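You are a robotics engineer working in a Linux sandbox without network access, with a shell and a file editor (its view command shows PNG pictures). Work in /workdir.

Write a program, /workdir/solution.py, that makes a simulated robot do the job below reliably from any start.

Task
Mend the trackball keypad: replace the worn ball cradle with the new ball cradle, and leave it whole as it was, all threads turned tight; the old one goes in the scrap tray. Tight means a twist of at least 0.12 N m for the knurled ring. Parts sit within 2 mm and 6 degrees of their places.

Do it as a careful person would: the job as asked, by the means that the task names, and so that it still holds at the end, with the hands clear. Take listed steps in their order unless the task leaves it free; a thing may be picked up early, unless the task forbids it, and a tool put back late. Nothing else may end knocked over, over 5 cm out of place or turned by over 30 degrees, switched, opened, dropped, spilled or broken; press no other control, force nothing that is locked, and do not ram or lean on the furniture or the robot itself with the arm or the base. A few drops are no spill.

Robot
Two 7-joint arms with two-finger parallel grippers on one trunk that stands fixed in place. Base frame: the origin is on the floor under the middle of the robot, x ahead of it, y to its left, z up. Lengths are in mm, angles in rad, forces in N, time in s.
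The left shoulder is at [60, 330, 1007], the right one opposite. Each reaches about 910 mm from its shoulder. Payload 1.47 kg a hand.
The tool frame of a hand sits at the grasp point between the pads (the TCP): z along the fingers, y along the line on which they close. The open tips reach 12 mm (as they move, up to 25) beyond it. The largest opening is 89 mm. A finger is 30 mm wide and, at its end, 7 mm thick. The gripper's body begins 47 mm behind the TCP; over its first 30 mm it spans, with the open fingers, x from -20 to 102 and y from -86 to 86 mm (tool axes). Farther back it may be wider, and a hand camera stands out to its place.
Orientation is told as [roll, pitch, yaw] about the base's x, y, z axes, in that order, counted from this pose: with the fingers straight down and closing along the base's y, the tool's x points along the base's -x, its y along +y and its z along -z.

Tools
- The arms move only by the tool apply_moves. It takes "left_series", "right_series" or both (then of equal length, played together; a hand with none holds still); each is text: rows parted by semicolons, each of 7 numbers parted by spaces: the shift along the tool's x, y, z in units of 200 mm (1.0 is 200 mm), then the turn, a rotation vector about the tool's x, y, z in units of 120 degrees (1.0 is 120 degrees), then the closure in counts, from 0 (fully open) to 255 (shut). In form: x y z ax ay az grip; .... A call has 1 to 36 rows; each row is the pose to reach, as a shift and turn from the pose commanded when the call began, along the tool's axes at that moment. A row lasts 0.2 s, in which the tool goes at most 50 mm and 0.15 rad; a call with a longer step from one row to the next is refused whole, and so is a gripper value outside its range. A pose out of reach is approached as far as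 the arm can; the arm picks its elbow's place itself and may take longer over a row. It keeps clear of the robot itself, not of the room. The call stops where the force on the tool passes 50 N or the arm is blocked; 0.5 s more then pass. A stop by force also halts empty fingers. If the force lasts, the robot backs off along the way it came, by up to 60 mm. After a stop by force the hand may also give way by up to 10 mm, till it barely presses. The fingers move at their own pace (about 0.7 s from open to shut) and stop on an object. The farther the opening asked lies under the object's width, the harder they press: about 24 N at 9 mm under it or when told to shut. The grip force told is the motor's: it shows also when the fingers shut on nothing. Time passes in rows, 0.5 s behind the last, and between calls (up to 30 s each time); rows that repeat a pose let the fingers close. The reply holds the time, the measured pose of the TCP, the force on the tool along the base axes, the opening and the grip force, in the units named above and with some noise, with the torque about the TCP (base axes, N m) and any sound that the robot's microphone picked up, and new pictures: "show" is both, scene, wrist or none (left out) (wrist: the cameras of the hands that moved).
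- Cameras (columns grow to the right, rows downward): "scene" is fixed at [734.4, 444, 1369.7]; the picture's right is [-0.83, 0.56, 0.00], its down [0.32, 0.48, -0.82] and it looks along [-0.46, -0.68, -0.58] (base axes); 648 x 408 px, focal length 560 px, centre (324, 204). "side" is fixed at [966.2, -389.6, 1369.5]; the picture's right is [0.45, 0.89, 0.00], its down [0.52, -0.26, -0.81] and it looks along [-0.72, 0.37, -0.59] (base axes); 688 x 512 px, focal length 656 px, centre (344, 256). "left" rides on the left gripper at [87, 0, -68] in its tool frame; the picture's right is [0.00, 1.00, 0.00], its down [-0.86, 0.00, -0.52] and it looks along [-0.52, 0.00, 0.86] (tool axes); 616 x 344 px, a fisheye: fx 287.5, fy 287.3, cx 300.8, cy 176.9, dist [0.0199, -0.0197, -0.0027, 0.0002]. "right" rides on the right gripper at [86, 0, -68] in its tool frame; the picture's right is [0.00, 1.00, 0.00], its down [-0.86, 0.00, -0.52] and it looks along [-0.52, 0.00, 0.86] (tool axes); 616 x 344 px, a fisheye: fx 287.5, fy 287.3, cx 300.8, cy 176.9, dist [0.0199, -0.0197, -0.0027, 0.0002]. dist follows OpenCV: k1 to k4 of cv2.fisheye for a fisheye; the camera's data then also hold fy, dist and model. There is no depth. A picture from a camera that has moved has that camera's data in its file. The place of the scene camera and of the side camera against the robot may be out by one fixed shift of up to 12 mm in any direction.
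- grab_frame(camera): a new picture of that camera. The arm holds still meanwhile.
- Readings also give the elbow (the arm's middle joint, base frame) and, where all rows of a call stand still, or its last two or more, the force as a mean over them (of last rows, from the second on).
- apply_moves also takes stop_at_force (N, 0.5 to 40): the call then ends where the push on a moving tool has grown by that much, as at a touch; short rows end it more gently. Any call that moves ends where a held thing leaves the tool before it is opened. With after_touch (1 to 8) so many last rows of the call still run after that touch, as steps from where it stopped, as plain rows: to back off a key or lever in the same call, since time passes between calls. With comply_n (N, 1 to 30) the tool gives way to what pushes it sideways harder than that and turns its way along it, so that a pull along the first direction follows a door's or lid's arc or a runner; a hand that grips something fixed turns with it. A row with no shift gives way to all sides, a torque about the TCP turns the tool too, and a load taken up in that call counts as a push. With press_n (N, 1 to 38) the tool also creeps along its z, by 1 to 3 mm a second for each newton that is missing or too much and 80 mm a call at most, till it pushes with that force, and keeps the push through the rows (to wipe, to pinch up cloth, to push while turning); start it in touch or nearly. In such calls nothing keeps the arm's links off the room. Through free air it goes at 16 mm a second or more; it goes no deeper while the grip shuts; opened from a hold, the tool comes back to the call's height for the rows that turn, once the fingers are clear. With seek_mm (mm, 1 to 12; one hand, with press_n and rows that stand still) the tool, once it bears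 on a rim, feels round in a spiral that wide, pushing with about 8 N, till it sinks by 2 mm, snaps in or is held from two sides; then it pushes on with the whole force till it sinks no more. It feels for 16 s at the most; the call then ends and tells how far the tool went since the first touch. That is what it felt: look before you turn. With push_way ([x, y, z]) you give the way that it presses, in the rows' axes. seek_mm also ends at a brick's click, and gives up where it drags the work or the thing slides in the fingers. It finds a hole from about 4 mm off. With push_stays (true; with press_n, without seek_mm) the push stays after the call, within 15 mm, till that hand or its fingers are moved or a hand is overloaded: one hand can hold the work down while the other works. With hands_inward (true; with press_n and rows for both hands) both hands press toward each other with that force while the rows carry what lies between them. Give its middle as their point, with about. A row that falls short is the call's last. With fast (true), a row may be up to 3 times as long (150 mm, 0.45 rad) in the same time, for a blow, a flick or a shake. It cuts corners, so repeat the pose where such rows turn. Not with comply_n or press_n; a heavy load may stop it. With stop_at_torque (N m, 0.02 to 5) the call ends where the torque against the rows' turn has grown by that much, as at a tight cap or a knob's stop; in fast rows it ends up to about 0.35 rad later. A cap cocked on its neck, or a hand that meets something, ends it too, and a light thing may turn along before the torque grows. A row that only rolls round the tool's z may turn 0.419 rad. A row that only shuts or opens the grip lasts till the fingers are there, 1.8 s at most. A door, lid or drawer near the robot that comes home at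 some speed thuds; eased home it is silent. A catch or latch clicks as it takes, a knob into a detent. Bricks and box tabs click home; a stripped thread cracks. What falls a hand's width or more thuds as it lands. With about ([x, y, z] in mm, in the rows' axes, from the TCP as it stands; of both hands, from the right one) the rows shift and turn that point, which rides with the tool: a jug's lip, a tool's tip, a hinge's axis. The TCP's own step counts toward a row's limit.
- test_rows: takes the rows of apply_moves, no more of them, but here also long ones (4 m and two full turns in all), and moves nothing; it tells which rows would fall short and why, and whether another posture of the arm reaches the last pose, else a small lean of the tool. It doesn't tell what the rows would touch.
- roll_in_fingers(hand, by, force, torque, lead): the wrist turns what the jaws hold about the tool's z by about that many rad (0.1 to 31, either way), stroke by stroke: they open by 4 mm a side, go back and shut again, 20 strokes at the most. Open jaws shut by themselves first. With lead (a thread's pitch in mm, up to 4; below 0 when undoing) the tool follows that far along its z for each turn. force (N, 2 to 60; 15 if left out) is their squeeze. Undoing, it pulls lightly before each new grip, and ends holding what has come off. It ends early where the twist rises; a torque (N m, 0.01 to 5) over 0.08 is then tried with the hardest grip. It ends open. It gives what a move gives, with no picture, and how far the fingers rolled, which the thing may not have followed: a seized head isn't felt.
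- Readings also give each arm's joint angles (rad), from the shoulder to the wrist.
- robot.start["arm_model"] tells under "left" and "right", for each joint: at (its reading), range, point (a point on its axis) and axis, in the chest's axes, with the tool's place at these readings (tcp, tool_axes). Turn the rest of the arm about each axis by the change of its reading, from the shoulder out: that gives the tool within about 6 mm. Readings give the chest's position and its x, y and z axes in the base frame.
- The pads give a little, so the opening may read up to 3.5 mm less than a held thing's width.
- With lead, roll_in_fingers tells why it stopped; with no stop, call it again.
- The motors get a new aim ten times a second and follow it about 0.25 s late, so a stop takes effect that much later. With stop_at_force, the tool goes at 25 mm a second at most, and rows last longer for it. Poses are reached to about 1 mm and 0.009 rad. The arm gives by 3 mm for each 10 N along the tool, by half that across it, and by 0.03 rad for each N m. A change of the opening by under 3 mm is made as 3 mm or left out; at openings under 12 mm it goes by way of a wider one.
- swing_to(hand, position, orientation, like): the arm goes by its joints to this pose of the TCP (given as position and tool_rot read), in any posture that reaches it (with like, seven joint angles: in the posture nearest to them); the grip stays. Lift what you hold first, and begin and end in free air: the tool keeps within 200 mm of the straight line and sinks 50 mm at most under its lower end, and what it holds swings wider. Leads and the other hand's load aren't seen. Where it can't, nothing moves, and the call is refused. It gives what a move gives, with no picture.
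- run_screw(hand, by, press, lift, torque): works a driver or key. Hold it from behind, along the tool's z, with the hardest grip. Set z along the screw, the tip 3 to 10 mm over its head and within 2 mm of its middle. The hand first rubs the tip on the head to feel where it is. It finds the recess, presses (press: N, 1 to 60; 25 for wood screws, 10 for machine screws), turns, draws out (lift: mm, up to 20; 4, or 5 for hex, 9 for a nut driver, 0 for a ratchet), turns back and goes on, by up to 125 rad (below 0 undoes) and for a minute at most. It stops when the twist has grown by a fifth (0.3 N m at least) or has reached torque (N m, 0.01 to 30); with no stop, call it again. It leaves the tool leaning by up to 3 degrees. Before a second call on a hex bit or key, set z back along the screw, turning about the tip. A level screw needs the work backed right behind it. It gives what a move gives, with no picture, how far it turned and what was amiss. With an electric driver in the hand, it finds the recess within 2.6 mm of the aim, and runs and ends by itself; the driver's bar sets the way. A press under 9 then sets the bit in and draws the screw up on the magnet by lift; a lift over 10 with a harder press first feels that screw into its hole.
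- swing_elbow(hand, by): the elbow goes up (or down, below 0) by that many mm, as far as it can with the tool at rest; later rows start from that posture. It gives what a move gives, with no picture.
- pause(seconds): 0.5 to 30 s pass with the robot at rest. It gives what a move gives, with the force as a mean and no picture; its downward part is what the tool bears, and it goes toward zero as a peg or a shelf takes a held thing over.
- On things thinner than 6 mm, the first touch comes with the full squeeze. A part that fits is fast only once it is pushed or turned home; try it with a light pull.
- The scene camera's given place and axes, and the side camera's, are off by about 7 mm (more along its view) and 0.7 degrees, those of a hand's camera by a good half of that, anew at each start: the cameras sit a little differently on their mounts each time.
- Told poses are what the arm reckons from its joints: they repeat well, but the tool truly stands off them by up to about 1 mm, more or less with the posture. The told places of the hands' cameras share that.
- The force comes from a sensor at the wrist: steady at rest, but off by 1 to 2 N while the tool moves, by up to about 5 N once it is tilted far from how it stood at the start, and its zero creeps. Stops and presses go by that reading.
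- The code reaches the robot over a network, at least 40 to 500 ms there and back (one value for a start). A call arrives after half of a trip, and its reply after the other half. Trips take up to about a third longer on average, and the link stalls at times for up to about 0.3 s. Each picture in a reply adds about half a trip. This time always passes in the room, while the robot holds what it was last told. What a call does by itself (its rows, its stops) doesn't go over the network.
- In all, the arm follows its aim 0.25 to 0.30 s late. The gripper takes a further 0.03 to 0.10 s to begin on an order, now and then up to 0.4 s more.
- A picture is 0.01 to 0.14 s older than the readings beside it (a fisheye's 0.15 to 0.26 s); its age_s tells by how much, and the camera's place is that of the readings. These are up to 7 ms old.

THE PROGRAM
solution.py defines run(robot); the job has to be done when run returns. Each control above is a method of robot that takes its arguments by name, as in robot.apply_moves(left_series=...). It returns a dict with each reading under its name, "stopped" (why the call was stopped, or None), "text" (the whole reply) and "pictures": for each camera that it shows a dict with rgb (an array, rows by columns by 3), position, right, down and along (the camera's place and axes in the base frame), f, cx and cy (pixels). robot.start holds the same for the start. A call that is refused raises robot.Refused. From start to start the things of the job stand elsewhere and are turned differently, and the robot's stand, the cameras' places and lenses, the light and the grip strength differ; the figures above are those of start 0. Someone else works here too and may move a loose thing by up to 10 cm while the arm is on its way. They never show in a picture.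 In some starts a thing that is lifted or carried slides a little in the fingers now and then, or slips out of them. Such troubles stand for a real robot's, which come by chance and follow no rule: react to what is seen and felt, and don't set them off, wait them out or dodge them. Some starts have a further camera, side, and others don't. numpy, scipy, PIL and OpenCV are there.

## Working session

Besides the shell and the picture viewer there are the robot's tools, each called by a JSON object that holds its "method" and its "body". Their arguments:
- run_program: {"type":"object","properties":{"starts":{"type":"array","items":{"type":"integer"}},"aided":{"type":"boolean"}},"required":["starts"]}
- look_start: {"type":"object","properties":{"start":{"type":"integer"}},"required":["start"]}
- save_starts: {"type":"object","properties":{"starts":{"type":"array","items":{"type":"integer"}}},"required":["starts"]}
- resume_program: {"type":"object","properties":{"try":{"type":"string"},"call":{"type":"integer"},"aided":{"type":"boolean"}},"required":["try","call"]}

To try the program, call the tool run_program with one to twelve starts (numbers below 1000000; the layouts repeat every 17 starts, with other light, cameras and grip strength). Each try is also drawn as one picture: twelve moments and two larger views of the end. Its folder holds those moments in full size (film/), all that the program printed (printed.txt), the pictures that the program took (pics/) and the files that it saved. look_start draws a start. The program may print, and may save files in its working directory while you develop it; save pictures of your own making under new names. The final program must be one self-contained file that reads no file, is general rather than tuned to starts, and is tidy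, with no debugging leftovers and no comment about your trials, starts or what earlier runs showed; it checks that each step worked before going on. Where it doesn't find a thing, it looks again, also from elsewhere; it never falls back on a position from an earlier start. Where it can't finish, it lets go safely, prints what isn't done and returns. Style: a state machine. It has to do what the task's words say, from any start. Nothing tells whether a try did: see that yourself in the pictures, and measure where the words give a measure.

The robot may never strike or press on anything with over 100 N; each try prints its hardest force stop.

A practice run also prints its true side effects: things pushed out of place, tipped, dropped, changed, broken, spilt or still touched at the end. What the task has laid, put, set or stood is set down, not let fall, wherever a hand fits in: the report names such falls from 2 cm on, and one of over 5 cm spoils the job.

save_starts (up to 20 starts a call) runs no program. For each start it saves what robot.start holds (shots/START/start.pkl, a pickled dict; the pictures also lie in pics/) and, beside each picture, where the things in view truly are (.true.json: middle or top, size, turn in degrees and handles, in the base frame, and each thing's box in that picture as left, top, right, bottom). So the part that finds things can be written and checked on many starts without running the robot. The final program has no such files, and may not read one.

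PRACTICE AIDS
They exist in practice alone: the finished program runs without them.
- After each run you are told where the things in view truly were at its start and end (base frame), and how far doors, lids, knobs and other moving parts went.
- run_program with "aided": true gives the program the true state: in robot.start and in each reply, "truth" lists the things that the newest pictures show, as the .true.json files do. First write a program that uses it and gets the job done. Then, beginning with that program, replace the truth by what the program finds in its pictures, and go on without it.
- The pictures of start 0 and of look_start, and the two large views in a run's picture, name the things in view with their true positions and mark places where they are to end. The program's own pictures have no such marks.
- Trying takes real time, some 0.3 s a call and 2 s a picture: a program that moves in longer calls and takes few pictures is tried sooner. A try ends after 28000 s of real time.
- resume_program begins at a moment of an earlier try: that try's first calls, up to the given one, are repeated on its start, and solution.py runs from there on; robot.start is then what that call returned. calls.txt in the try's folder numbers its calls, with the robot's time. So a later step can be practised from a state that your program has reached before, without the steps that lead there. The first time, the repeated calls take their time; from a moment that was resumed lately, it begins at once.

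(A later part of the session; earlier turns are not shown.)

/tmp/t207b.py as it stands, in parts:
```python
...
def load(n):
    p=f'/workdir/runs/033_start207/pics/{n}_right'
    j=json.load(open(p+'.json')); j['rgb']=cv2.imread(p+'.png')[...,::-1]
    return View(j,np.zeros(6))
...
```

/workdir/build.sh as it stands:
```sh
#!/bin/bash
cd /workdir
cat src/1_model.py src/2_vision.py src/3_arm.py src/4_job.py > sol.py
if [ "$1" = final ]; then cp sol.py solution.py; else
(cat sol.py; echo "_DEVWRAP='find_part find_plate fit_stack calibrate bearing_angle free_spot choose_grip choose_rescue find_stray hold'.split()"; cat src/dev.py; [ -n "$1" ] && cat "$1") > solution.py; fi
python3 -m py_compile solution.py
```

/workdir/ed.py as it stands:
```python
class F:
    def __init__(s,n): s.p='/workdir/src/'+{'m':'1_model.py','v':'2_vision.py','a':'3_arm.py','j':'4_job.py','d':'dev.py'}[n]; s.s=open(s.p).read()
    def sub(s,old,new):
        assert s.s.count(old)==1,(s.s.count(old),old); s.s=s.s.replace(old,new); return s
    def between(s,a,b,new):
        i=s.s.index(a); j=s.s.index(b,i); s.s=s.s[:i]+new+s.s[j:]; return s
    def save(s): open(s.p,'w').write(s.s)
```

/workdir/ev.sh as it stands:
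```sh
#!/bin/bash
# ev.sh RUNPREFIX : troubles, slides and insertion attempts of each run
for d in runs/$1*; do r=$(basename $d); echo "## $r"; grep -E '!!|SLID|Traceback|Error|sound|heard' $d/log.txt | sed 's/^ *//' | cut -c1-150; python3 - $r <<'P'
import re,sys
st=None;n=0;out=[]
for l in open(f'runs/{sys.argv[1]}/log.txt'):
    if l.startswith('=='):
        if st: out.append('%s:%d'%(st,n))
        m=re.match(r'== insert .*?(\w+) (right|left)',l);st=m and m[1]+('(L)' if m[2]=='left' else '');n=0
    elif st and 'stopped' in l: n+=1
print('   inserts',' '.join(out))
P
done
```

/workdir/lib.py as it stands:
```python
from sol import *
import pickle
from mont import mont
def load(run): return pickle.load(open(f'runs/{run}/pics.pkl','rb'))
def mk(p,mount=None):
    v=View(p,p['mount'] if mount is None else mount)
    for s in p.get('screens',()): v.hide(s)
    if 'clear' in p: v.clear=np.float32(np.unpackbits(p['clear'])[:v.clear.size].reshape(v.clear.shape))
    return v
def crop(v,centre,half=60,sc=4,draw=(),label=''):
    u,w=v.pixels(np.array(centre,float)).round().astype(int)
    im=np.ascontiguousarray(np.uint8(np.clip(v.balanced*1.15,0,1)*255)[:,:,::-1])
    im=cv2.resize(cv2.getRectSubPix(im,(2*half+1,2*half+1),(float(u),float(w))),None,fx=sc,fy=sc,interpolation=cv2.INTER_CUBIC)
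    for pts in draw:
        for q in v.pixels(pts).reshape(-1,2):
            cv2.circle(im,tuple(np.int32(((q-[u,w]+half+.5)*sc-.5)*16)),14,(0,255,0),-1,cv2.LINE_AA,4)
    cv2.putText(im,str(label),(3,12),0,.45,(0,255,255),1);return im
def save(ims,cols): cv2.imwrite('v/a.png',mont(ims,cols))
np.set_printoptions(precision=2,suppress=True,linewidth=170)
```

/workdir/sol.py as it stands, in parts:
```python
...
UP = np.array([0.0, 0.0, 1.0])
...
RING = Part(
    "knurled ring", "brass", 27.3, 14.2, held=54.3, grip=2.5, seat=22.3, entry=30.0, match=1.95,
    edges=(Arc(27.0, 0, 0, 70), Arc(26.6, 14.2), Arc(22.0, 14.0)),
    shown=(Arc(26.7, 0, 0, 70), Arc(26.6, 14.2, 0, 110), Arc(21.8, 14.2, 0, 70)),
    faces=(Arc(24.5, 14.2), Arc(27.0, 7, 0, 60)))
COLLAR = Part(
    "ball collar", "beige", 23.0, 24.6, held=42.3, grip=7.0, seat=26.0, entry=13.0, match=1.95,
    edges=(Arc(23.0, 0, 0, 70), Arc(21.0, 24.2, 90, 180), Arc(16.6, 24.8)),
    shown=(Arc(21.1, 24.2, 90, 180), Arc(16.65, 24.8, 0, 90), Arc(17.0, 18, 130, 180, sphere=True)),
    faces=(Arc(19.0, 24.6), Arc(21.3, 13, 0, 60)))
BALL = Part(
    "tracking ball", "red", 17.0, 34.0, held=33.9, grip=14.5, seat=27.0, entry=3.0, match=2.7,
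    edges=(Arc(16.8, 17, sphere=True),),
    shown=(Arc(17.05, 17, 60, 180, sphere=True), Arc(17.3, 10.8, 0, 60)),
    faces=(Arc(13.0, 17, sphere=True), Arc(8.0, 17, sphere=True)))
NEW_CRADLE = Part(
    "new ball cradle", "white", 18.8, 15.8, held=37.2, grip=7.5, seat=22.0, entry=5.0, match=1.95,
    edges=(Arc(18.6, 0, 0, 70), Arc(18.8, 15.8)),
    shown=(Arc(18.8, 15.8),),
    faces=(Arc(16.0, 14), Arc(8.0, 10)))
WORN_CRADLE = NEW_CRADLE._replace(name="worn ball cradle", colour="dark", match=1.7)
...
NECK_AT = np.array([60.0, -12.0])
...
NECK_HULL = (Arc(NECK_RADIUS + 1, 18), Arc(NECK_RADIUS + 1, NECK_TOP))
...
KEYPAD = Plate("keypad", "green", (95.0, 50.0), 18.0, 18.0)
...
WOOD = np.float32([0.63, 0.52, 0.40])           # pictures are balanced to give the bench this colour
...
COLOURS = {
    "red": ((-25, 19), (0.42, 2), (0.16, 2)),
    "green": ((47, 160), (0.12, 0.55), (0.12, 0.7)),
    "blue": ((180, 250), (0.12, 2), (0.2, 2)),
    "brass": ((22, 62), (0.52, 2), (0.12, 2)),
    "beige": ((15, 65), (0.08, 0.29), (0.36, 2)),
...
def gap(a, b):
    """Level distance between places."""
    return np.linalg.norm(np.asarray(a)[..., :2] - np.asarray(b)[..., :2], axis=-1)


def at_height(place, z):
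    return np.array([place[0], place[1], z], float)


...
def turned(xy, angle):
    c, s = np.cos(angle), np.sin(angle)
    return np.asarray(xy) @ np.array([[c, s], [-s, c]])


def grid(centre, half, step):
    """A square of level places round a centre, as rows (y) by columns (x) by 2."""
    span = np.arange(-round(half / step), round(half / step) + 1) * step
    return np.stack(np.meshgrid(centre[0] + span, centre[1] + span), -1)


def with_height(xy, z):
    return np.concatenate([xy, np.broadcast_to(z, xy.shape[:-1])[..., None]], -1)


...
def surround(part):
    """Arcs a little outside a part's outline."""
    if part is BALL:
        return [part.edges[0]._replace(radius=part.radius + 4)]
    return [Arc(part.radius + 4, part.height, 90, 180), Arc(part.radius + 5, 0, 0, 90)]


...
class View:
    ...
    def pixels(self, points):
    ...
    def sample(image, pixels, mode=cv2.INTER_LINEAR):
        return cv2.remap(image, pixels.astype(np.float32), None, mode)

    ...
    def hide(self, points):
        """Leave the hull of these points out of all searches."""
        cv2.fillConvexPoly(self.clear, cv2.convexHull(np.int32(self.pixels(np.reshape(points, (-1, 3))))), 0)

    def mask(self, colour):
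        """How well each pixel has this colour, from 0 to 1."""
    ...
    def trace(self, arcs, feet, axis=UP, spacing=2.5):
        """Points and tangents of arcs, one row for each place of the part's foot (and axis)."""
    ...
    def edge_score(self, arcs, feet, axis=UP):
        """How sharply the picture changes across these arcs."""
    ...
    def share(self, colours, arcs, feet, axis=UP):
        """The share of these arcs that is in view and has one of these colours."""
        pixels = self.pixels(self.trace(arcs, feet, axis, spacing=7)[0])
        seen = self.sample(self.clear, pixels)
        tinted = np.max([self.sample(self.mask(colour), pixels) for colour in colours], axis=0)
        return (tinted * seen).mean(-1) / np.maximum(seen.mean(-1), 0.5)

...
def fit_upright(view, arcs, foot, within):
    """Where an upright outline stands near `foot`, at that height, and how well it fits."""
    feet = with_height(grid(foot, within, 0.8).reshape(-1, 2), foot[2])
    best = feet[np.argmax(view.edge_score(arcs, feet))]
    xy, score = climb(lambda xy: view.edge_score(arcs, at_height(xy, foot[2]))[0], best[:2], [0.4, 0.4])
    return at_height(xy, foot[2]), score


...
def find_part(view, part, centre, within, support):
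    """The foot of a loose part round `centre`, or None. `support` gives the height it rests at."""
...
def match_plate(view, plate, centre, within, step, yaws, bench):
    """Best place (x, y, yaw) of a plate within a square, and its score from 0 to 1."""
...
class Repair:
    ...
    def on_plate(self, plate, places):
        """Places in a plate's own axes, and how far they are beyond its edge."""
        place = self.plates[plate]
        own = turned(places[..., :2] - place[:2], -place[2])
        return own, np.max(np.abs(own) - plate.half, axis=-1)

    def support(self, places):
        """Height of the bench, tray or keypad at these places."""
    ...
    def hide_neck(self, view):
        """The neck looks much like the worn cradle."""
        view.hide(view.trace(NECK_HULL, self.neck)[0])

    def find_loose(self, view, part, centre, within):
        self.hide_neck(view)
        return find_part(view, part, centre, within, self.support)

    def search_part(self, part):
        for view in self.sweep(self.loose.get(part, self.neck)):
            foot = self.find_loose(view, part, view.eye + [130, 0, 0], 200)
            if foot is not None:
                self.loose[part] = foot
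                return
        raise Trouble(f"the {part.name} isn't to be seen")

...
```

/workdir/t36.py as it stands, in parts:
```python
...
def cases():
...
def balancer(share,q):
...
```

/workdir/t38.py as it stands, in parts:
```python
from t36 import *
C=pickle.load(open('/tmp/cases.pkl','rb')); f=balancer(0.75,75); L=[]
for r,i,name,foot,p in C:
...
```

View /workdir/v/a.png

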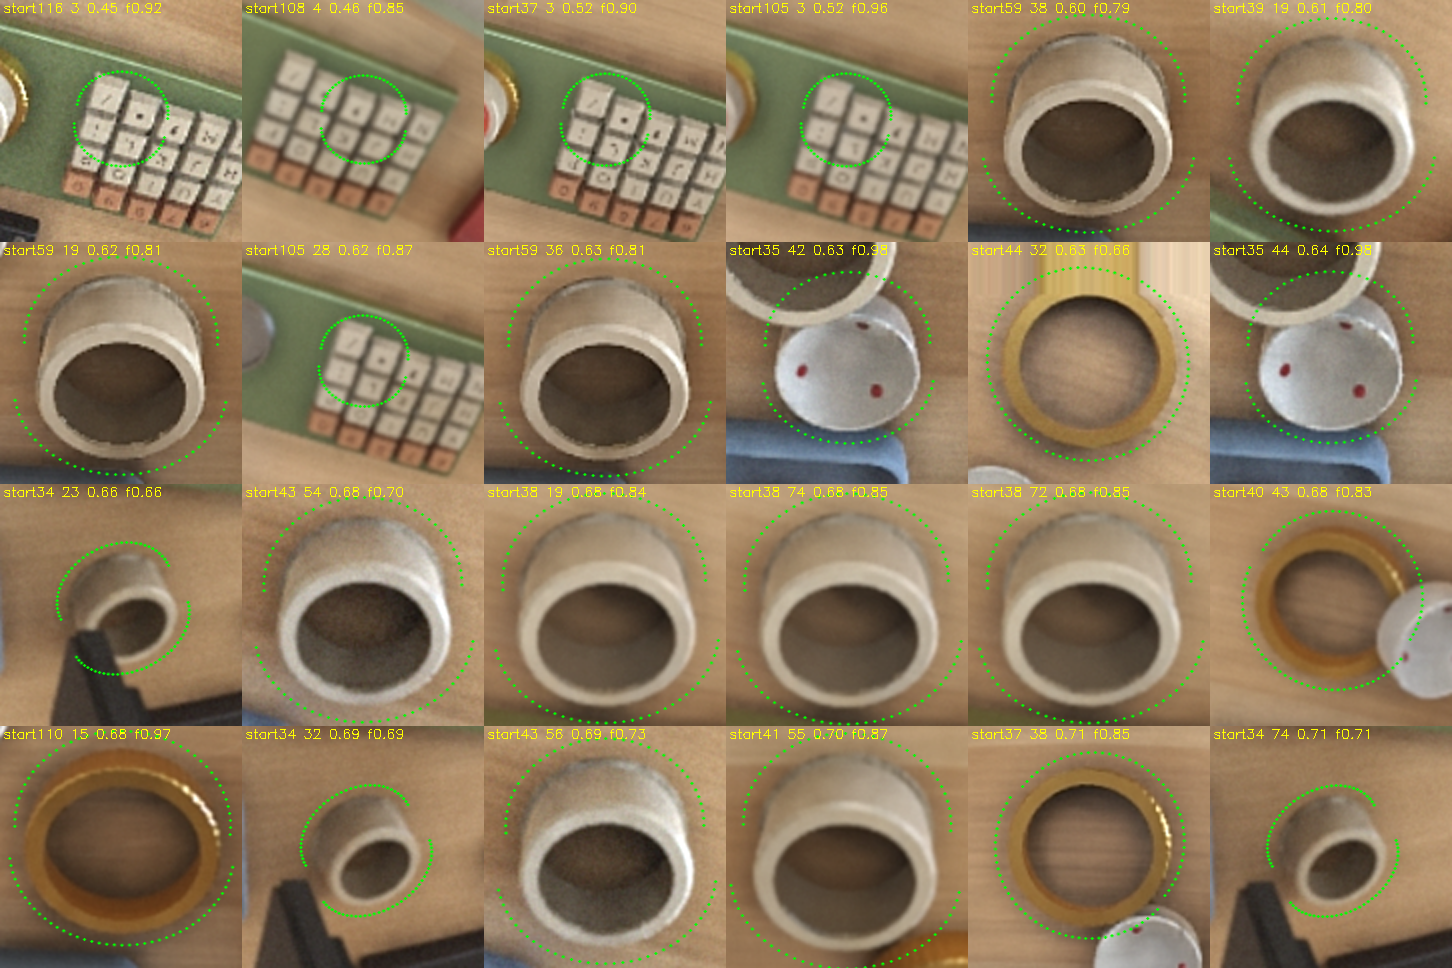

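```bash
cd /workdir && cp -r src src_ctx7a && python3 - <<'E'
from ed import F
F('v').sub('''            return rgb
        return rgb * (WOOD''','''            return rgb
        wood &= saturation > 0.75 * np.percentile(saturation[wood], 75)     # the floor is paler
        return rgb * (WOOD''').sub('''def find_part(view, part, centre, within, support):
    """The foot of a loose part round `centre`, or None. `support` gives the height it rests at."""
    places = grid(centre, within, 4.0).reshape(-1, 2)
    feet = with_height(places, support(places))
''','''def find_part(view, part, feet):
    """The foot of a part that stands near one of these places, or None."""
''').save()
F('j').sub('''    def find_loose(self, view, part, centre, within):
        self.hide_neck(view)
        return find_part(view, part, centre, within, self.support)
''','''    def find_loose(self, view, part, centre, within):
        """The foot of a part that stands round `centre`, or None. The keypad's keys look much like some."""
        self.hide_neck(view)
        places = grid(centre, within, 4.0).reshape(-1, 2)
        places = places[self.on_plate(KEYPAD, places)[1] > 0]
        return find_part(view, part, with_height(places, self.support(places)))
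''').save()
E
./build.sh; sed -n 1,40p t26.py; cat > t39.py <<'E'
from t36 import *
import t26,sys
from multiprocessing import Pool
COLOURS['shade']=((-999,999),(-1,2),(0.05,0.40))
def like(v,part,feet,shade):
    g=[c for c in ("wood","green","blue","red") if c!=part.colour]+['shade']*(shade and part is not WORN_CRADLE)
    return v.share([part.colour],part.faces,feet)*v.share(g,surround(part),feet)
TN={RING:'knurled ring',COLLAR:'ball collar',NEW_CRADLE:'ball cradle',BALL:'tracking ball',WORN_CRADLE:'worn ball cradle'}
def one(r):
    out=[]; P=load(r)
    idx=[i for i,p in enumerate(P) if p['point'][2]>1000 or p['tag'].startswith('fetch') and i%6==0][:14]
    for i in idx:
        p=P[i]; T=p['truth']
        if 'trackball keypad' not in T or p['part']: continue
        v=mk(p); k=T['trackball keypad']; kp=np.array(k[0][:2]); yaw=np.radians(k[1])
        v.hide(v.trace(NECK_HULL,at_height(kp+turned(NECK_AT,yaw),800))[0])
        places=grid(v.eye+[130,0,0],200,4.).reshape(-1,2)
        places=places[np.max(np.abs(turned(places-kp,-yaw))-KEYPAD.half,axis=-1)>0]
        for part in (RING,COLLAR,NEW_CRADLE):
            pl=places[gap(places,T[TN[part]][0])>40] if TN[part] in T else places
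            feet=with_height(pl,800.)
            tinted=cv2.dilate(v.mask(part.colour)*v.clear,np.ones((9,9),np.uint8))
            feet=feet[v.sample(tinted,v.pixels(v.trace(part.faces[:1],feet,spacing=30)[0])).mean(-1)>0.6]
            if not len(feet): continue
            for shade in (0,1):
                s=like(v,part,feet,shade)
                for _ in range(3):
                    j=np.argmax(s)
                    if s[j]<.25: break
                    f,sh=fit_upright(v,part.edges,feet[j],5); t=like(v,part,f,shade)[0]
                    out.append((part.name,shade,t,sh,r,i,f)); s[gap(feet,feet[j])<part.radius]=0
    return out
if __name__=='__main__':
    runs=[os.path.basename(d) for d in sorted(glob.glob('runs/02[1235]*')+glob.glob('runs/03[12]*')) if os.path.exists(d+'/pics.pkl')]
    R=sum(Pool(2).map(one,runs),[]); pickle.dump(R,open('/tmp/fp.pkl','wb'))
    for n in (RING.name,COLLAR.name,NEW_CRADLE.name):
        for shade in (0,1):
            L=sorted([x for x in R if x[:2]==(n,shade) and x[3]>1.3],key=lambda x:-x[2]*x[3])
            print(n,shade,'passing',sum(x[2]>.55 and x[2]*x[3]>.92 for x in L),['%.2f*%.2f %s:%d %s'%(x[2],x[3],x[4][4:],x[5],x[6][:2].round()) for x in L[:5]])
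E
time python3 t39.py
```

```text
from lib import *
import time,sys
NP={'knurled ring':RING,'ball collar':COLLAR,'ball cradle':NEW_CRADLE,'worn ball cradle':WORN_CRADLE,'tracking ball':BALL}
def supp(T):
    j=Repair.__new__(Repair); j.bench=800.; j.plates={}
    for n,pl in (('trackball keypad',KEYPAD),('parts dish',PARTS_DISH),('scrap tray',SCRAP_TRAY)):
        if n in T: j.plates[pl]=np.r_[T[n][0][:2],np.radians(T[n][1])]
    return j.support
def test(run,idx,n,show=True):
    P=load(run); vs=[mk(P[i]) for i in idx]; T=P[idx[-1]]['truth']; part=NP[n]; t0=time.time(); out=[]
    for m in blobs(vs,part,P[idx[0]]['point'],90,supp(T),3):
        s,mid,ax=fit_pose(vs,part,m)
        if gap(mid,T[n][0])<10:
            s2=climb(lambda x:np.mean([v.pose_score(part,x[None,:3],unit(-ax+np.r_[x[3:],0])[None],2) for v in vs]),np.r_[mid,0,0],[.5,.5,.5,.03,.03])[1]
            out.append('OK %.2f (flip %.2f) err %s tilt %.0f/%d'%(s,s2,(mid-T[n][0]).round(1),np.degrees(np.arccos(ax[2])),T[n][2]))
        else: out.append('%.2f@%s'%(s,mid.round().astype(int)))
    print(run[4:],idx[0],n[-6:],'|',' ; '.join(out),'%.0fs'%(time.time()-t0),flush=True)
if __name__=='__main__':
    if sys.argv[1]=='a':
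        for r in ('018_start16','018_start11','018_start2'):
            N=len(load(r))
            for k in (6,3): test(r,range(N-k,N-k+3),'knurled ring')
            test(r,range(N-6,N-3),'ball collar'); test(r,range(N-6,N-3),'tracking ball')
    else:
        for i,n in ((21,'knurled ring'),(35,'ball collar'),(43,'ball collar'),(51,'ball collar'),(58,'ball cradle'),(66,'ball cradle'),(74,'ball cradle')):
            for k in (0,3): test('019_start2',range(i+k,i+k+3),n)
knurled ring 0 passing 0 ['0.28*1.36 start44:81 [ 651. -473.]']
knurled ring 1 passing 0 ['0.28*1.36 start44:81 [ 651. -473.]']
ball collar 0 passing 3 ['0.74*1.34 start38:0 [ 499. -142.]', '0.65*1.48 start31:36 [845. 204.]', '0.64*1.45 start42:36 [ 440. -514.]', '0.68*1.34 start33:1 [ 441. -174.]', '0.66*1.38 start41:1 [ 473. -123.]']
ball collar 1 passing 4 ['0.73*1.48 start31:36 [845. 204.]', '0.66*1.43 start64:0 [ 604. -223.]', '0.60*1.56 start52:48 [742. 149.]', '0.64*1.47 start32:30 [843. 250.]', '0.59*1.55 start32:24 [849. 251.]']
new ball cradle 0 passing 7 ['0.93*1.36 start44:64 [703. 270.]', '0.78*1.36 start44:65 [ 645. -199.]', '0.67*1.48 start34:65 [758. 121.]', '0.65*1.49 start31:21 [855. 174.]', '0.66*1.44 start31:7 [853. 172.]']
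new ball cradle 1 passing 47 ['0.95*1.71 start35:4 [751. -41.]', '1.00*1.49 start42:42 [ 716. -105.]', '0.89*1.60 start31:7 [854.   9.]', '0.95*1.50 start34:36 [ 764. -151.]', '0.88*1.60 start31:6 [856.   9.]']
real	0m27.118s
user	0m51.310s
sys	0m1.390s
```

```bash
cd /workdir && cat > t40.py <<'E'
from t39 import *
C=pickle.load(open('/tmp/cases.pkl','rb')); R={}
for r,i,name,foot,p in C:
    if name not in PARTS or foot[2]>810: continue
    v=mk(p); part=PARTS[name]; sh=v.edge_score(part.edges,foot)[0]
    R.setdefault((name,'far' if v.eye[2]>1040 else 'near'),[]).append((like(v,part,foot,0)[0],like(v,part,foot,1)[0],sh))
for k in sorted(R):
    a=np.array(R[k]); q=[0,2,10,50]; print(k,len(a),'tint',np.percentile(a[:,0],q),'shade',np.percentile(a[:,1],q),'sharp',np.percentile(a[:,2],q),'prod',np.percentile(a[:,0]*a[:,2],q))
F=pickle.load(open('/tmp/fp.pkl','rb')); ims=[]
for n,shade in ((NEW_CRADLE.name,0),(COLLAR.name,1)):
    for x in sorted([x for x in F if x[:2]==(n,shade) and x[3]>1.3],key=lambda x:-x[2]*x[3])[:6]:
        v=mk(load(x[4])[x[5]]); ims.append(crop(v,x[6]+8*UP,50,2,[v.trace(PARTS[n].edges,x[6])[0]],'%s %.2f %.2f z%d'%(x[4][9:],x[2],x[3],v.eye[2])))
save(ims,6)
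E
python3 t40.py
```

```text
('ball collar', 'far') 2 tint [0.81 0.81 0.82 0.89] shade [0.81 0.81 0.83 0.89] sharp [1.86 1.86 1.87 1.89] prod [1.54 1.54 1.57 1.68]
('ball collar', 'near') 163 tint [0.6  0.64 0.72 0.87] shade [0.66 0.7  0.78 0.87] sharp [1.68 1.8  1.83 1.93] prod [1.11 1.26 1.39 1.67]
('knurled ring', 'near') 206 tint [0.63 0.71 0.87 0.97] shade [0.65 0.82 0.95 0.99] sharp [1.41 1.45 1.51 1.62] prod [0.96 1.19 1.4  1.52]
('new ball cradle', 'far') 45 tint [0.83 0.84 1.   1.  ] shade [0.83 0.84 1.   1.  ] sharp [1.62 1.62 1.64 1.79] prod [1.35 1.49 1.64 1.78]
('new ball cradle', 'near') 139 tint [0.63 0.87 0.93 0.99] shade [0.88 0.89 0.94 0.99] sharp [1.54 1.61 1.66 1.76] prod [1.14 1.51 1.59 1.73]
('tracking ball', 'near') 142 tint [0.86 0.91 0.95 0.98] shade [0.87 0.91 0.96 0.99] sharp [2.09 2.11 2.14 2.21] prod [1.82 1.9  2.03 2.16]
('worn ball cradle', 'near') 84 tint [0.85 0.87 0.9  0.98] shade [0.85 0.87 0.9  0.98] sharp [1.61 1.63 1.79 1.88] prod [1.5  1.59 1.68 1.83]
```

View /workdir/v/a.png

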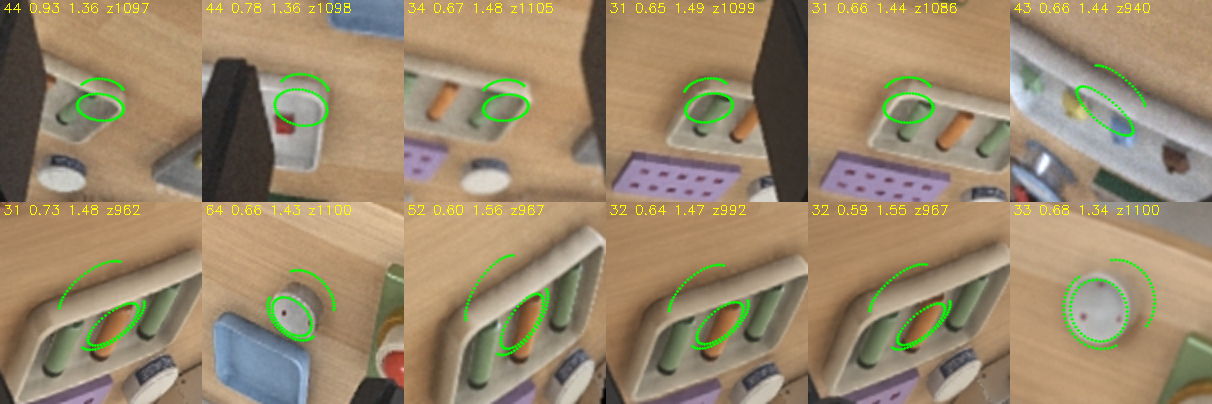

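```bash
cd /workdir && python3 - <<'E'
from ed import F
F('v').sub("if tint > 0.55 and sharpness","if tint > 0.48 and sharpness").save()
F('j').sub('''            if foot is None:
                self.search_part(part)
            else:
''','''            if foot is None:
                self.search_part(part)
                swing += 0.5 if swing < 1.0 else -0.7       # the next look is from another side
            else:
''').save()
E
./build.sh; cat > t41.py <<'E'
from t36 import *
C=pickle.load(open('/tmp/cases.pkl','rb')); import importlib
from multiprocessing import Pool
def one(c):
    r,i,name,pl,p=c; o=[]
    for share in (0,.75):
        v=mk(p); v.__dict__['balanced']=balancer(share,75)(v)
        o.append(match_plate(v,PL[name],pl,4,1.5,pl[2]+np.radians([-1,0,1]),800.)[1])
    return (name,'far' if v.eye[2]>1040 else 'near'),o
R={}
for k,o in Pool(2).map(one,[c for c in C if c[2] in PL]): R.setdefault(k,[]).append(o)
for k in sorted(R):
    a=np.array(R[k]); q=[0,2,10,50]; print(k,len(a),'old',np.percentile(a[:,0],q),'new',np.percentile(a[:,1],q))
E
time python3 t41.py
```

```text
('keypad', 'far') 45 old [0.46 0.46 0.47 0.56] new [0.47 0.47 0.5  0.62]
('keypad', 'near') 561 old [0.48 0.59 0.64 0.73] new [0.48 0.6  0.66 0.73]
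('parts dish', 'far') 46 old [0.88 0.93 0.97 0.99] new [0.88 0.93 0.96 0.98]
('parts dish', 'near') 126 old [0.63 0.7  0.73 0.93] new [0.63 0.71 0.73 0.93]
('scrap tray', 'far') 48 old [0.72 0.76 0.9  0.95] new [0.7  0.75 0.91 0.95]
('scrap tray', 'near') 122 old [0.64 0.66 0.69 0.72] new [0.64 0.66 0.69 0.72]
real	0m40.251s
user	1m12.636s
sys	0m4.456s
```

```bash
cd /workdir; ./build.sh
```

```text
(no output)
```

{"method": "run_program", "body": {"starts": [209,210,211,212,213,214,215,216]}}

```text
start 209: the program ran to its end; ended at 648 s after 347 calls; force stops 0; side effects: none; picture: runs/042_start209/film.png
truly, at the start (base frame, mm): trackball keypad middle [542.0, -71.0, 814.0], turned -100.0 degrees; ball cradle middle [485.0, -234.0, 808.0], turned 36.0 degrees; tracking ball middle [520.0, -127.0, 844.0], turned -100.0 degrees; ball collar middle [520.0, -127.0, 838.0], turned -100.0 degrees; knurled ring middle [520.0, -127.0, 825.0], turned -100.0 degrees; scrap tray inside top [485.0, 105.0, 804.0], turned -90.0 degrees; scrap tray middle [485.0, 105.0, 809.0], turned -90.0 degrees; electric screwdriver middle [545.0, 207.0, 808.0], turned -10.0 degrees; parts dish middle [580.0, -245.0, 809.0], turned -90.0 degrees; dummy spring middle [485.0, -445.0, 814.0], turned -90.0 degrees; water jug middle [550.0, 390.0, 884.0], turned 90.0 degrees; giant switch housing middle [485.0, -525.0, 812.0], turned -87.0 degrees; switch opener lever middle [751.0, -90.0, 1016.0], turned to 60.0 degrees (shut 60.0, open 0.0); contact leaf middle [585.0, -481.0, 819.0], turned -90.0 degrees; slotted holder middle [585.0, -505.0, 806.0], turned -90.0 degrees; light module middle [585.0, -531.0, 819.0], turned -90.0 degrees
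truly, at the end (base frame, mm): trackball keypad middle [541.0, -71.0, 814.0], turned -101.0 degrees; ball cradle middle [518.0, -128.0, 830.0], turned 19.0 degrees; tracking ball middle [518.0, -128.0, 844.0], turned -100.0 degrees; ball collar middle [518.0, -128.0, 838.0], turned -101.0 degrees; knurled ring middle [518.0, -128.0, 825.0], turned 101.0 degrees; worn ball cradle middle [487.0, 105.0, 812.0], turned -109.0 degrees; scrap tray inside top [485.0, 105.0, 804.0], turned -90.0 degrees; dummy spring middle [485.0, -445.0, 814.0], turned -90.0 degrees; water jug middle [550.0, 390.0, 884.0], turned 90.0 degrees; giant switch housing middle [485.0, -525.0, 812.0], turned -87.0 degrees; contact leaf middle [585.0, -481.0, 819.0], turned -90.0 degrees; light module middle [585.0, -531.0, 819.0], turned -90.0 degrees; slotted holder middle [585.0, -505.0, 806.0], turned -90.0 degrees; lamp plinth middle [540.0, -640.0, 810.0], turned -90.0 degrees
truly, parts that move: switch opener lever turns from 60 (shut) to 0 (open) degrees: 60 at the start, 60 to 60 on the way, 60 at the end
The ring is tight at 0.21 N m.
The keypad is mended, and the worn cradle is in the scrap tray.

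start 210: the program ran to its end; ended at 647 s after 373 calls; force stops 0; side effects: none; picture: runs/042_start210/film.png
truly, at the start (base frame, mm): trackball keypad middle [582.0, 71.0, 814.0], turned -85.0 degrees; ball cradle middle [580.0, -172.0, 808.0], turned -165.0 degrees; tracking ball middle [576.0, 10.0, 844.0], turned -85.0 degrees; ball collar middle [576.0, 10.0, 838.0], turned -85.0 degrees; knurled ring middle [576.0, 10.0, 825.0], turned -85.0 degrees; scrap tray inside top [585.0, 255.0, 804.0], turned -90.0 degrees; dummy spring middle [585.0, -295.0, 814.0], turned -90.0 degrees; parts dish middle [680.0, -95.0, 809.0], turned -90.0 degrees; giant switch housing middle [585.0, -375.0, 812.0], turned -87.0 degrees; contact leaf middle [685.0, -331.0, 819.0], turned -90.0 degrees; scrap tray middle [585.0, 255.0, 809.0], turned -90.0 degrees; slotted holder middle [685.0, -355.0, 806.0], turned -90.0 degrees; light module middle [685.0, -381.0, 819.0], turned -90.0 degrees; switch opener lever middle [851.0, 60.0, 1016.0], turned to 60.0 degrees (shut 60.0, open 0.0); keyboard switch middle [820.0, -159.0, 812.0], turned -84.0 degrees
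truly, at the end (base frame, mm): trackball keypad middle [582.0, 71.0, 814.0], turned -85.0 degrees; ball cradle middle [575.0, 11.0, 830.0], turned 158.0 degrees; tracking ball middle [575.0, 11.0, 844.0], turned -91.0 degrees; ball collar middle [575.0, 11.0, 838.0], turned -85.0 degrees; knurled ring middle [575.0, 10.0, 825.0], turned 36.0 degrees; worn ball cradle middle [586.0, 256.0, 812.0], turned -67.0 degrees; scrap tray inside top [585.0, 255.0, 804.0], turned -90.0 degrees; giant switch housing middle [585.0, -375.0, 812.0], turned -87.0 degrees; water jug middle [650.0, 540.0, 884.0], turned 90.0 degrees; dummy spring middle [585.0, -295.0, 814.0], turned -90.0 degrees
truly, parts that move: switch opener lever turns from 60 (shut) to 0 (open) degrees: 60 at the start, 60 to 60 on the way, 60 at the end
The ring is tight at 0.19 N m.
The keypad is mended, and the worn cradle is in the scrap tray.

start 211: the program ran to its end; ended at 617 s after 375 calls; force stops 0; side effects: none; picture: runs/042_start211/film.png
truly, at the start (base frame, mm): trackball keypad middle [508.0, 66.0, 814.0], turned -85.0 degrees; ball cradle middle [479.0, -117.0, 808.0], turned -33.0 degrees; tracking ball middle [501.0, 5.0, 844.0], turned -85.0 degrees; ball collar middle [501.0, 5.0, 838.0], turned -85.0 degrees; knurled ring middle [501.0, 5.0, 825.0], turned -85.0 degrees; scrap tray inside top [485.0, 255.0, 804.0], turned -90.0 degrees; dummy spring middle [485.0, -295.0, 814.0], turned -90.0 degrees; scrap tray middle [485.0, 255.0, 809.0], turned -90.0 degrees; parts dish middle [580.0, -95.0, 809.0], turned -90.0 degrees; giant switch housing middle [485.0, -375.0, 812.0], turned -87.0 degrees; electric screwdriver middle [545.0, 357.0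, 808.0], turned -10.0 degrees; contact leaf middle [585.0, -331.0, 819.0], turned -90.0 degrees; slotted holder middle [585.0, -355.0, 806.0], turned -90.0 degrees; light module middle [585.0, -381.0, 819.0], turned -90.0 degrees; switch opener lever middle [751.0, 60.0, 1016.0], turned to 60.0 degrees (shut 60.0, open 0.0)
truly, at the end (base frame, mm): trackball keypad middle [508.0, 65.0, 814.0], turned -86.0 degrees; ball cradle middle [500.0, 5.0, 830.0], turned -85.0 degrees; tracking ball middle [500.0, 5.0, 844.0], turned -95.0 degrees; ball collar middle [500.0, 5.0, 838.0], turned -85.0 degrees; knurled ring middle [500.0, 5.0, 825.0], turned 43.0 degrees; worn ball cradle middle [487.0, 254.0, 812.0], turned -109.0 degrees; scrap tray inside top [485.0, 255.0, 804.0], turned -90.0 degrees; water jug middle [550.0, 540.0, 884.0], turned 90.0 degrees; giant switch housing middle [485.0, -375.0, 812.0], turned -87.0 degrees; lamp plinth middle [540.0, -490.0, 810.0], turned -90.0 degrees; dummy spring middle [485.0, -295.0, 814.0], turned -90.0 degrees; electric screwdriver middle [545.0, 357.0, 808.0], turned -10.0 degrees; light module middle [585.0, -381.0, 819.0], turned -90.0 degrees; scrap tray middle [485.0, 255.0, 809.0], turned -90.0 degrees; contact leaf middle [585.0, -331.0, 819.0], turned -90.0 degrees; slotted holder middle [585.0, -355.0, 806.0], turned -90.0 degrees
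truly, parts that move: switch opener lever turns from 60 (shut) to 0 (open) degrees: 60 at the start, 60 to 60 on the way, 60 at the end
insert: the new ball cradle has slid in the fingers
The ring is tight at 0.22 N m.
The keypad is mended, and the worn cradle is in the scrap tray.

start 212: the program ran to its end; ended at 546 s after 345 calls; force stops 0; side effects: none; picture: runs/042_start212/film.png
truly, at the start (base frame, mm): trackball keypad middle [472.0, -57.0, 814.0], turned -97.0 degrees; ball cradle middle [403.0, -260.0, 808.0], turned 22.0 degrees; tracking ball middle [453.0, -115.0, 844.0], turned -97.0 degrees; ball collar middle [453.0, -115.0, 838.0], turned -97.0 degrees; knurled ring middle [453.0, -115.0, 825.0], turned -97.0 degrees; scrap tray inside top [435.0, 105.0, 804.0], turned -90.0 degrees; parts dish middle [530.0, -245.0, 809.0], turned -90.0 degrees; scrap tray middle [435.0, 105.0, 809.0], turned -90.0 degrees; dummy spring middle [435.0, -445.0, 814.0], turned -90.0 degrees; electric screwdriver middle [495.0, 207.0, 808.0], turned -10.0 degrees; switch opener lever middle [701.0, -90.0, 1016.0], turned to 60.0 degrees (shut 60.0, open 0.0); contact leaf middle [535.0, -481.0, 819.0], turned -90.0 degrees; water jug middle [500.0, 390.0, 884.0], turned 90.0 degrees; keyboard switch middle [670.0, -309.0, 812.0], turned -84.0 degrees; giant switch housing middle [435.0, -525.0, 812.0], turned -87.0 degrees; keyboard switch middle [671.0, -345.0, 812.0], turned -89.0 degrees
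truly, at the end (base frame, mm): trackball keypad middle [471.0, -57.0, 814.0], turned -97.0 degrees; ball cradle middle [452.0, -115.0, 830.0], turned 25.0 degrees; tracking ball middle [452.0, -115.0, 844.0], turned -98.0 degrees; ball collar middle [452.0, -115.0, 838.0], turned -97.0 degrees; knurled ring middle [452.0, -115.0, 825.0], turned 105.0 degrees; worn ball cradle middle [437.0, 105.0, 812.0], turned -111.0 degrees; scrap tray inside top [435.0, 105.0, 804.0], turned -90.0 degrees; water jug middle [500.0, 390.0, 884.0], turned 90.0 degrees; dummy spring middle [435.0, -445.0, 814.0], turned -90.0 degrees; giant switch housing middle [435.0, -525.0, 812.0], turned -87.0 degrees; contact leaf middle [535.0, -481.0, 819.0], turned -90.0 degrees; light module middle [535.0, -531.0, 819.0], turned -90.0 degrees; slotted holder middle [535.0, -505.0, 806.0], turned -90.0 degrees; lamp plinth middle [490.0, -640.0, 810.0], turned -90.0 degrees; electric screwdriver middle [495.0, 207.0, 808.0], turned -10.0 degrees; parts dish middle [530.0, -245.0, 809.0], turned -90.0 degrees
truly, parts that move: switch opener lever turns from 60 (shut) to 0 (open) degrees: 60 at the start, 60 to 60 on the way, 60 at the end
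The ring is tight at 0.21 N m.
The keypad is mended, and the worn cradle is in the scrap tray.

start 213: the program ran to its end; ended at 678 s after 397 calls; force stops 0; side effects: none; picture: runs/042_start213/film.png
truly, at the start (base frame, mm): trackball keypad middle [549.0, 80.0, 814.0], turned -95.0 degrees; ball cradle middle [436.0, 25.0, 808.0], turned 98.0 degrees; tracking ball middle [532.0, 22.0, 844.0], turned -95.0 degrees; ball collar middle [532.0, 22.0, 838.0], turned -95.0 degrees; knurled ring middle [532.0, 22.0, 825.0], turned -95.0 degrees; scrap tray inside top [435.0, 255.0, 804.0], turned -90.0 degrees; parts dish middle [530.0, -95.0, 809.0], turned -90.0 degrees; scrap tray middle [435.0, 255.0, 809.0], turned -90.0 degrees; dummy spring middle [435.0, -295.0, 814.0], turned -90.0 degrees; electric screwdriver middle [495.0, 357.0, 808.0], turned -10.0 degrees; switch opener lever middle [701.0, 60.0, 1016.0], turned to 60.0 degrees (shut 60.0, open 0.0); contact leaf middle [535.0, -331.0, 819.0], turned -90.0 degrees; giant switch housing middle [435.0, -375.0, 812.0], turned -87.0 degrees; slotted holder middle [535.0, -355.0, 806.0], turned -90.0 degrees; keyboard switch middle [670.0, -159.0, 812.0], turned -84.0 degrees; light module middle [535.0, -381.0, 819.0], turned -90.0 degrees
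truly, at the end (base frame, mm): trackball keypad middle [549.0, 81.0, 814.0], turned -95.0 degrees; ball cradle middle [531.0, 23.0, 830.0], turned 27.0 degrees; tracking ball middle [531.0, 23.0, 844.0], turned -106.0 degrees; ball collar middle [531.0, 23.0, 838.0], turned -96.0 degrees; knurled ring middle [531.0, 22.0, 825.0], turned 106.0 degrees; worn ball cradle middle [437.0, 255.0, 812.0], turned -118.0 degrees; scrap tray inside top [435.0, 255.0, 804.0], turned -90.0 degrees; water jug middle [500.0, 540.0, 884.0], turned 90.0 degrees; giant switch housing middle [435.0, -375.0, 812.0], turned -87.0 degrees; lamp plinth middle [490.0, -490.0, 810.0], turned -90.0 degrees; electric screwdriver middle [495.0, 357.0, 808.0], turned -10.0 degrees; dummy spring middle [435.0, -295.0, 814.0], turned -90.0 degrees; light module middle [535.0, -381.0, 819.0], turned -90.0 degrees; contact leaf middle [535.0, -331.0, 819.0], turned -90.0 degrees; scrap tray middle [435.0, 255.0, 809.0], turned -90.0 degrees; slotted holder middle [535.0, -355.0, 806.0], turned -90.0 degrees
truly, parts that move: switch opener lever turns from 60 (shut) to 0 (open) degrees: 60 at the start, 60 to 60 on the way, 60 at the end
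The ring is tight at 0.22 N m.
The keypad is mended, and the worn cradle is in the scrap tray.

start 214: the program ran to its end; ended at 529 s after 346 calls; force stops 0; side effects: none; picture: runs/042_start214/film.png
truly, at the start (base frame, mm): trackball keypad middle [502.0, 42.0, 814.0], turned -67.0 degrees; ball cradle middle [435.0, -131.0, 808.0], turned 167.0 degrees; tracking ball middle [514.0, -18.0, 844.0], turned -67.0 degrees; ball collar middle [514.0, -18.0, 838.0], turned -67.0 degrees; knurled ring middle [514.0, -18.0, 825.0], turned -67.0 degrees; scrap tray inside top [435.0, 205.0, 804.0], turned -90.0 degrees; parts dish middle [530.0, -145.0, 809.0], turned -90.0 degrees; scrap tray middle [435.0, 205.0, 809.0], turned -90.0 degrees; dummy spring middle [435.0, -345.0, 814.0], turned -90.0 degrees; switch opener lever middle [701.0, 10.0, 1016.0], turned to 60.0 degrees (shut 60.0, open 0.0); electric screwdriver middle [495.0, 307.0, 808.0], turned -10.0 degrees; contact leaf middle [535.0, -381.0, 819.0], turned -90.0 degrees; giant switch housing middle [435.0, -425.0, 812.0], turned -87.0 degrees; keyboard switch middle [670.0, -209.0, 812.0], turned -84.0 degrees; keyboard switch middle [671.0, -245.0, 812.0], turned -89.0 degrees; slotted holder middle [535.0, -405.0, 806.0], turned -90.0 degrees
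truly, at the end (base frame, mm): trackball keypad middle [501.0, 42.0, 814.0], turned -68.0 degrees; ball cradle middle [513.0, -18.0, 830.0], turned 169.0 degrees; tracking ball middle [513.0, -18.0, 844.0], turned -76.0 degrees; ball collar middle [513.0, -18.0, 838.0], turned -68.0 degrees; knurled ring middle [513.0, -18.0, 825.0], turned 136.0 degrees; worn ball cradle middle [438.0, 205.0, 812.0], turned -88.0 degrees; scrap tray inside top [435.0, 205.0, 804.0], turned -90.0 degrees; water jug middle [500.0, 490.0, 884.0], turned 90.0 degrees; giant switch housing middle [435.0, -425.0, 812.0], turned -87.0 degrees; dummy spring middle [435.0, -345.0, 814.0], turned -90.0 degrees; lamp plinth middle [490.0, -540.0, 810.0], turned -90.0 degrees; light module middle [535.0, -431.0, 819.0], turned -90.0 degrees; contact leaf middle [535.0, -381.0, 819.0], turned -90.0 degrees; electric screwdriver middle [495.0, 307.0, 808.0], turned -10.0 degrees; slotted holder middle [535.0, -405.0, 806.0], turned -90.0 degrees; scrap tray middle [435.0, 205.0, 809.0], turned -90.0 degrees
truly, parts that move: switch opener lever turns from 60 (shut) to 0 (open) degrees: 60 at the start, 60 to 60 on the way, 60 at the end
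The ring is tight at 0.21 N m.
The keypad is mended, and the worn cradle is in the scrap tray.

start 215: the program ran to its end; ended at 650 s after 338 calls; force stops 0; side effects: none; picture: runs/042_start215/film.png
truly, at the start (base frame, mm): trackball keypad middle [610.0, -31.0, 814.0], turned -67.0 degrees; ball cradle middle [510.0, -223.0, 808.0], turned 147.0 degrees; tracking ball middle [622.0, -91.0, 844.0], turned -67.0 degrees; ball collar middle [622.0, -91.0, 838.0], turned -67.0 degrees; knurled ring middle [622.0, -91.0, 825.0], turned -67.0 degrees; scrap tray inside top [535.0, 155.0, 804.0], turned -90.0 degrees; scrap tray middle [535.0, 155.0, 809.0], turned -90.0 degrees; electric screwdriver middle [595.0, 257.0, 808.0], turned -10.0 degrees; water jug middle [600.0, 440.0, 884.0], turned 90.0 degrees; switch opener lever middle [801.0, -40.0, 1016.0], turned to 60.0 degrees (shut 60.0, open 0.0); dummy spring middle [535.0, -395.0, 814.0], turned -90.0 degrees; parts dish middle [630.0, -195.0, 809.0], turned -90.0 degrees
truly, at the end (base frame, mm): trackball keypad middle [610.0, -31.0, 814.0], turned -67.0 degrees; ball cradle middle [622.0, -91.0, 830.0], turned 174.0 degrees; tracking ball middle [622.0, -91.0, 844.0], turned -68.0 degrees; ball collar middle [622.0, -91.0, 838.0], turned -67.0 degrees; knurled ring middle [622.0, -91.0, 825.0], turned 61.0 degrees; worn ball cradle middle [536.0, 155.0, 812.0], turned -75.0 degrees; scrap tray inside top [535.0, 155.0, 804.0], turned -90.0 degrees; water jug middle [600.0, 440.0, 884.0], turned 90.0 degrees; giant switch housing middle [535.0, -475.0, 812.0], turned -87.0 degrees; dummy spring middle [535.0, -395.0, 814.0], turned -90.0 degrees; lamp plinth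 middle [590.0, -590.0, 810.0], turned -90.0 degrees; light module middle [635.0, -481.0, 819.0], turned -90.0 degrees; contact leaf middle [635.0, -431.0, 819.0], turned -90.0 degrees
truly, parts that move: switch opener lever turns from 60 (shut) to 0 (open) degrees: 60 at the start, 60 to 60 on the way, 60 at the end
The ring is tight at 0.22 N m.
The keypad is mended, and the worn cradle is in the scrap tray.

start 216: the program ran to its end; ended at 636 s after 353 calls; force stops 0; side effects: none; picture: runs/042_start216/film.png
truly, at the start (base frame, mm): trackball keypad middle [532.0, 43.0, 814.0], turned -86.0 degrees; ball cradle middle [417.0, 56.0, 808.0], turned 164.0 degrees; tracking ball middle [524.0, -18.0, 844.0], turned -86.0 degrees; ball collar middle [524.0, -18.0, 838.0], turned -86.0 degrees; knurled ring middle [524.0, -18.0, 825.0], turned -86.0 degrees; scrap tray inside top [485.0, 205.0, 804.0], turned -90.0 degrees; scrap tray middle [485.0, 205.0, 809.0], turned -90.0 degrees; dummy spring middle [485.0, -345.0, 814.0], turned -90.0 degrees; parts dish middle [580.0, -145.0, 809.0], turned -90.0 degrees; electric screwdriver middle [545.0, 307.0, 808.0], turned -10.0 degrees; contact leaf middle [585.0, -381.0, 819.0], turned -90.0 degrees; giant switch housing middle [485.0, -425.0, 812.0], turned -87.0 degrees; slotted holder middle [585.0, -405.0, 806.0], turned -90.0 degrees; switch opener lever middle [751.0, 10.0, 1016.0], turned to 60.0 degrees (shut 60.0, open 0.0); light module middle [585.0, -431.0, 819.0], turned -90.0 degrees; water jug middle [550.0, 490.0, 884.0], turned 90.0 degrees
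truly, at the end (base frame, mm): trackball keypad middle [532.0, 43.0, 814.0], turned -86.0 degrees; ball cradle middle [524.0, -18.0, 830.0], turned 154.0 degrees; tracking ball middle [524.0, -18.0, 844.0], turned -91.0 degrees; ball collar middle [523.0, -18.0, 838.0], turned -85.0 degrees; knurled ring middle [524.0, -18.0, 825.0], turned 39.0 degrees; worn ball cradle middle [486.0, 205.0, 812.0], turned -106.0 degrees; scrap tray inside top [485.0, 205.0, 804.0], turned -90.0 degrees; water jug middle [550.0, 490.0, 884.0], turned 90.0 degrees; giant switch housing middle [485.0, -425.0, 812.0], turned -87.0 degrees; dummy spring middle [485.0, -345.0, 814.0], turned -90.0 degrees; lamp plinth middle [540.0, -540.0, 810.0], turned -90.0 degrees; light module middle [585.0, -431.0, 819.0], turned -90.0 degrees; electric screwdriver middle [545.0, 307.0, 808.0], turned -10.0 degrees; contact leaf middle [585.0, -381.0, 819.0], turned -90.0 degrees; slotted holder middle [585.0, -405.0, 806.0], turned -90.0 degrees
truly, parts that move: switch opener lever turns from 60 (shut) to 0 (open) degrees: 60 at the start, 60 to 60 on the way, 60 at the end
The ring is tight at 0.20 N m.
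The keypad is mended, and the worn cradle is in the scrap tray.
```

```bash
cd /workdir; ./ev.sh 042; for d in runs/042*; do echo $d $(grep -c 'find_part.*None' $d/log.txt) $(grep -c 'find_plate.*None' $d/log.txt); grep 'find_part.*None' $d/log.txt | cut -c1-60; done
```

```text
## 042_start209
   inserts cradle:1 ball:1 collar:1 ring:1
## 042_start210
INHAND worn ball cradle [-1.78, -0.15, 2.32] tilt 2.1 SLID
   inserts cradle:1 ball:1 collar:1 ring:1
## 042_start211
INHAND new ball cradle [-1.72, -0.15, 0.64] tilt 1.7 SLID
!! TROUBLE the new ball cradle has slid in the fingers call 194
   inserts cradle:0 cradle:1 ball:1 collar:1 ring:1
## 042_start212
   inserts cradle:1 ball:1 collar:1 ring:1
## 042_start213
   inserts cradle:19 ball:1 collar:1 ring:1
## 042_start214
   inserts cradle:1 ball:1 collar:1 ring:2
## 042_start215
   inserts cradle:1 ball:1 collar:1 ring:1
## 042_start216
   inserts cradle:5 ball:1 collar:1 ring:1
runs/042_start209 0 0
runs/042_start210 0 0
runs/042_start211 0 0
runs/042_start212 0 0
runs/042_start213 0 0
runs/042_start214 0 0
runs/042_start215 0 0
runs/042_start216 0 0
```

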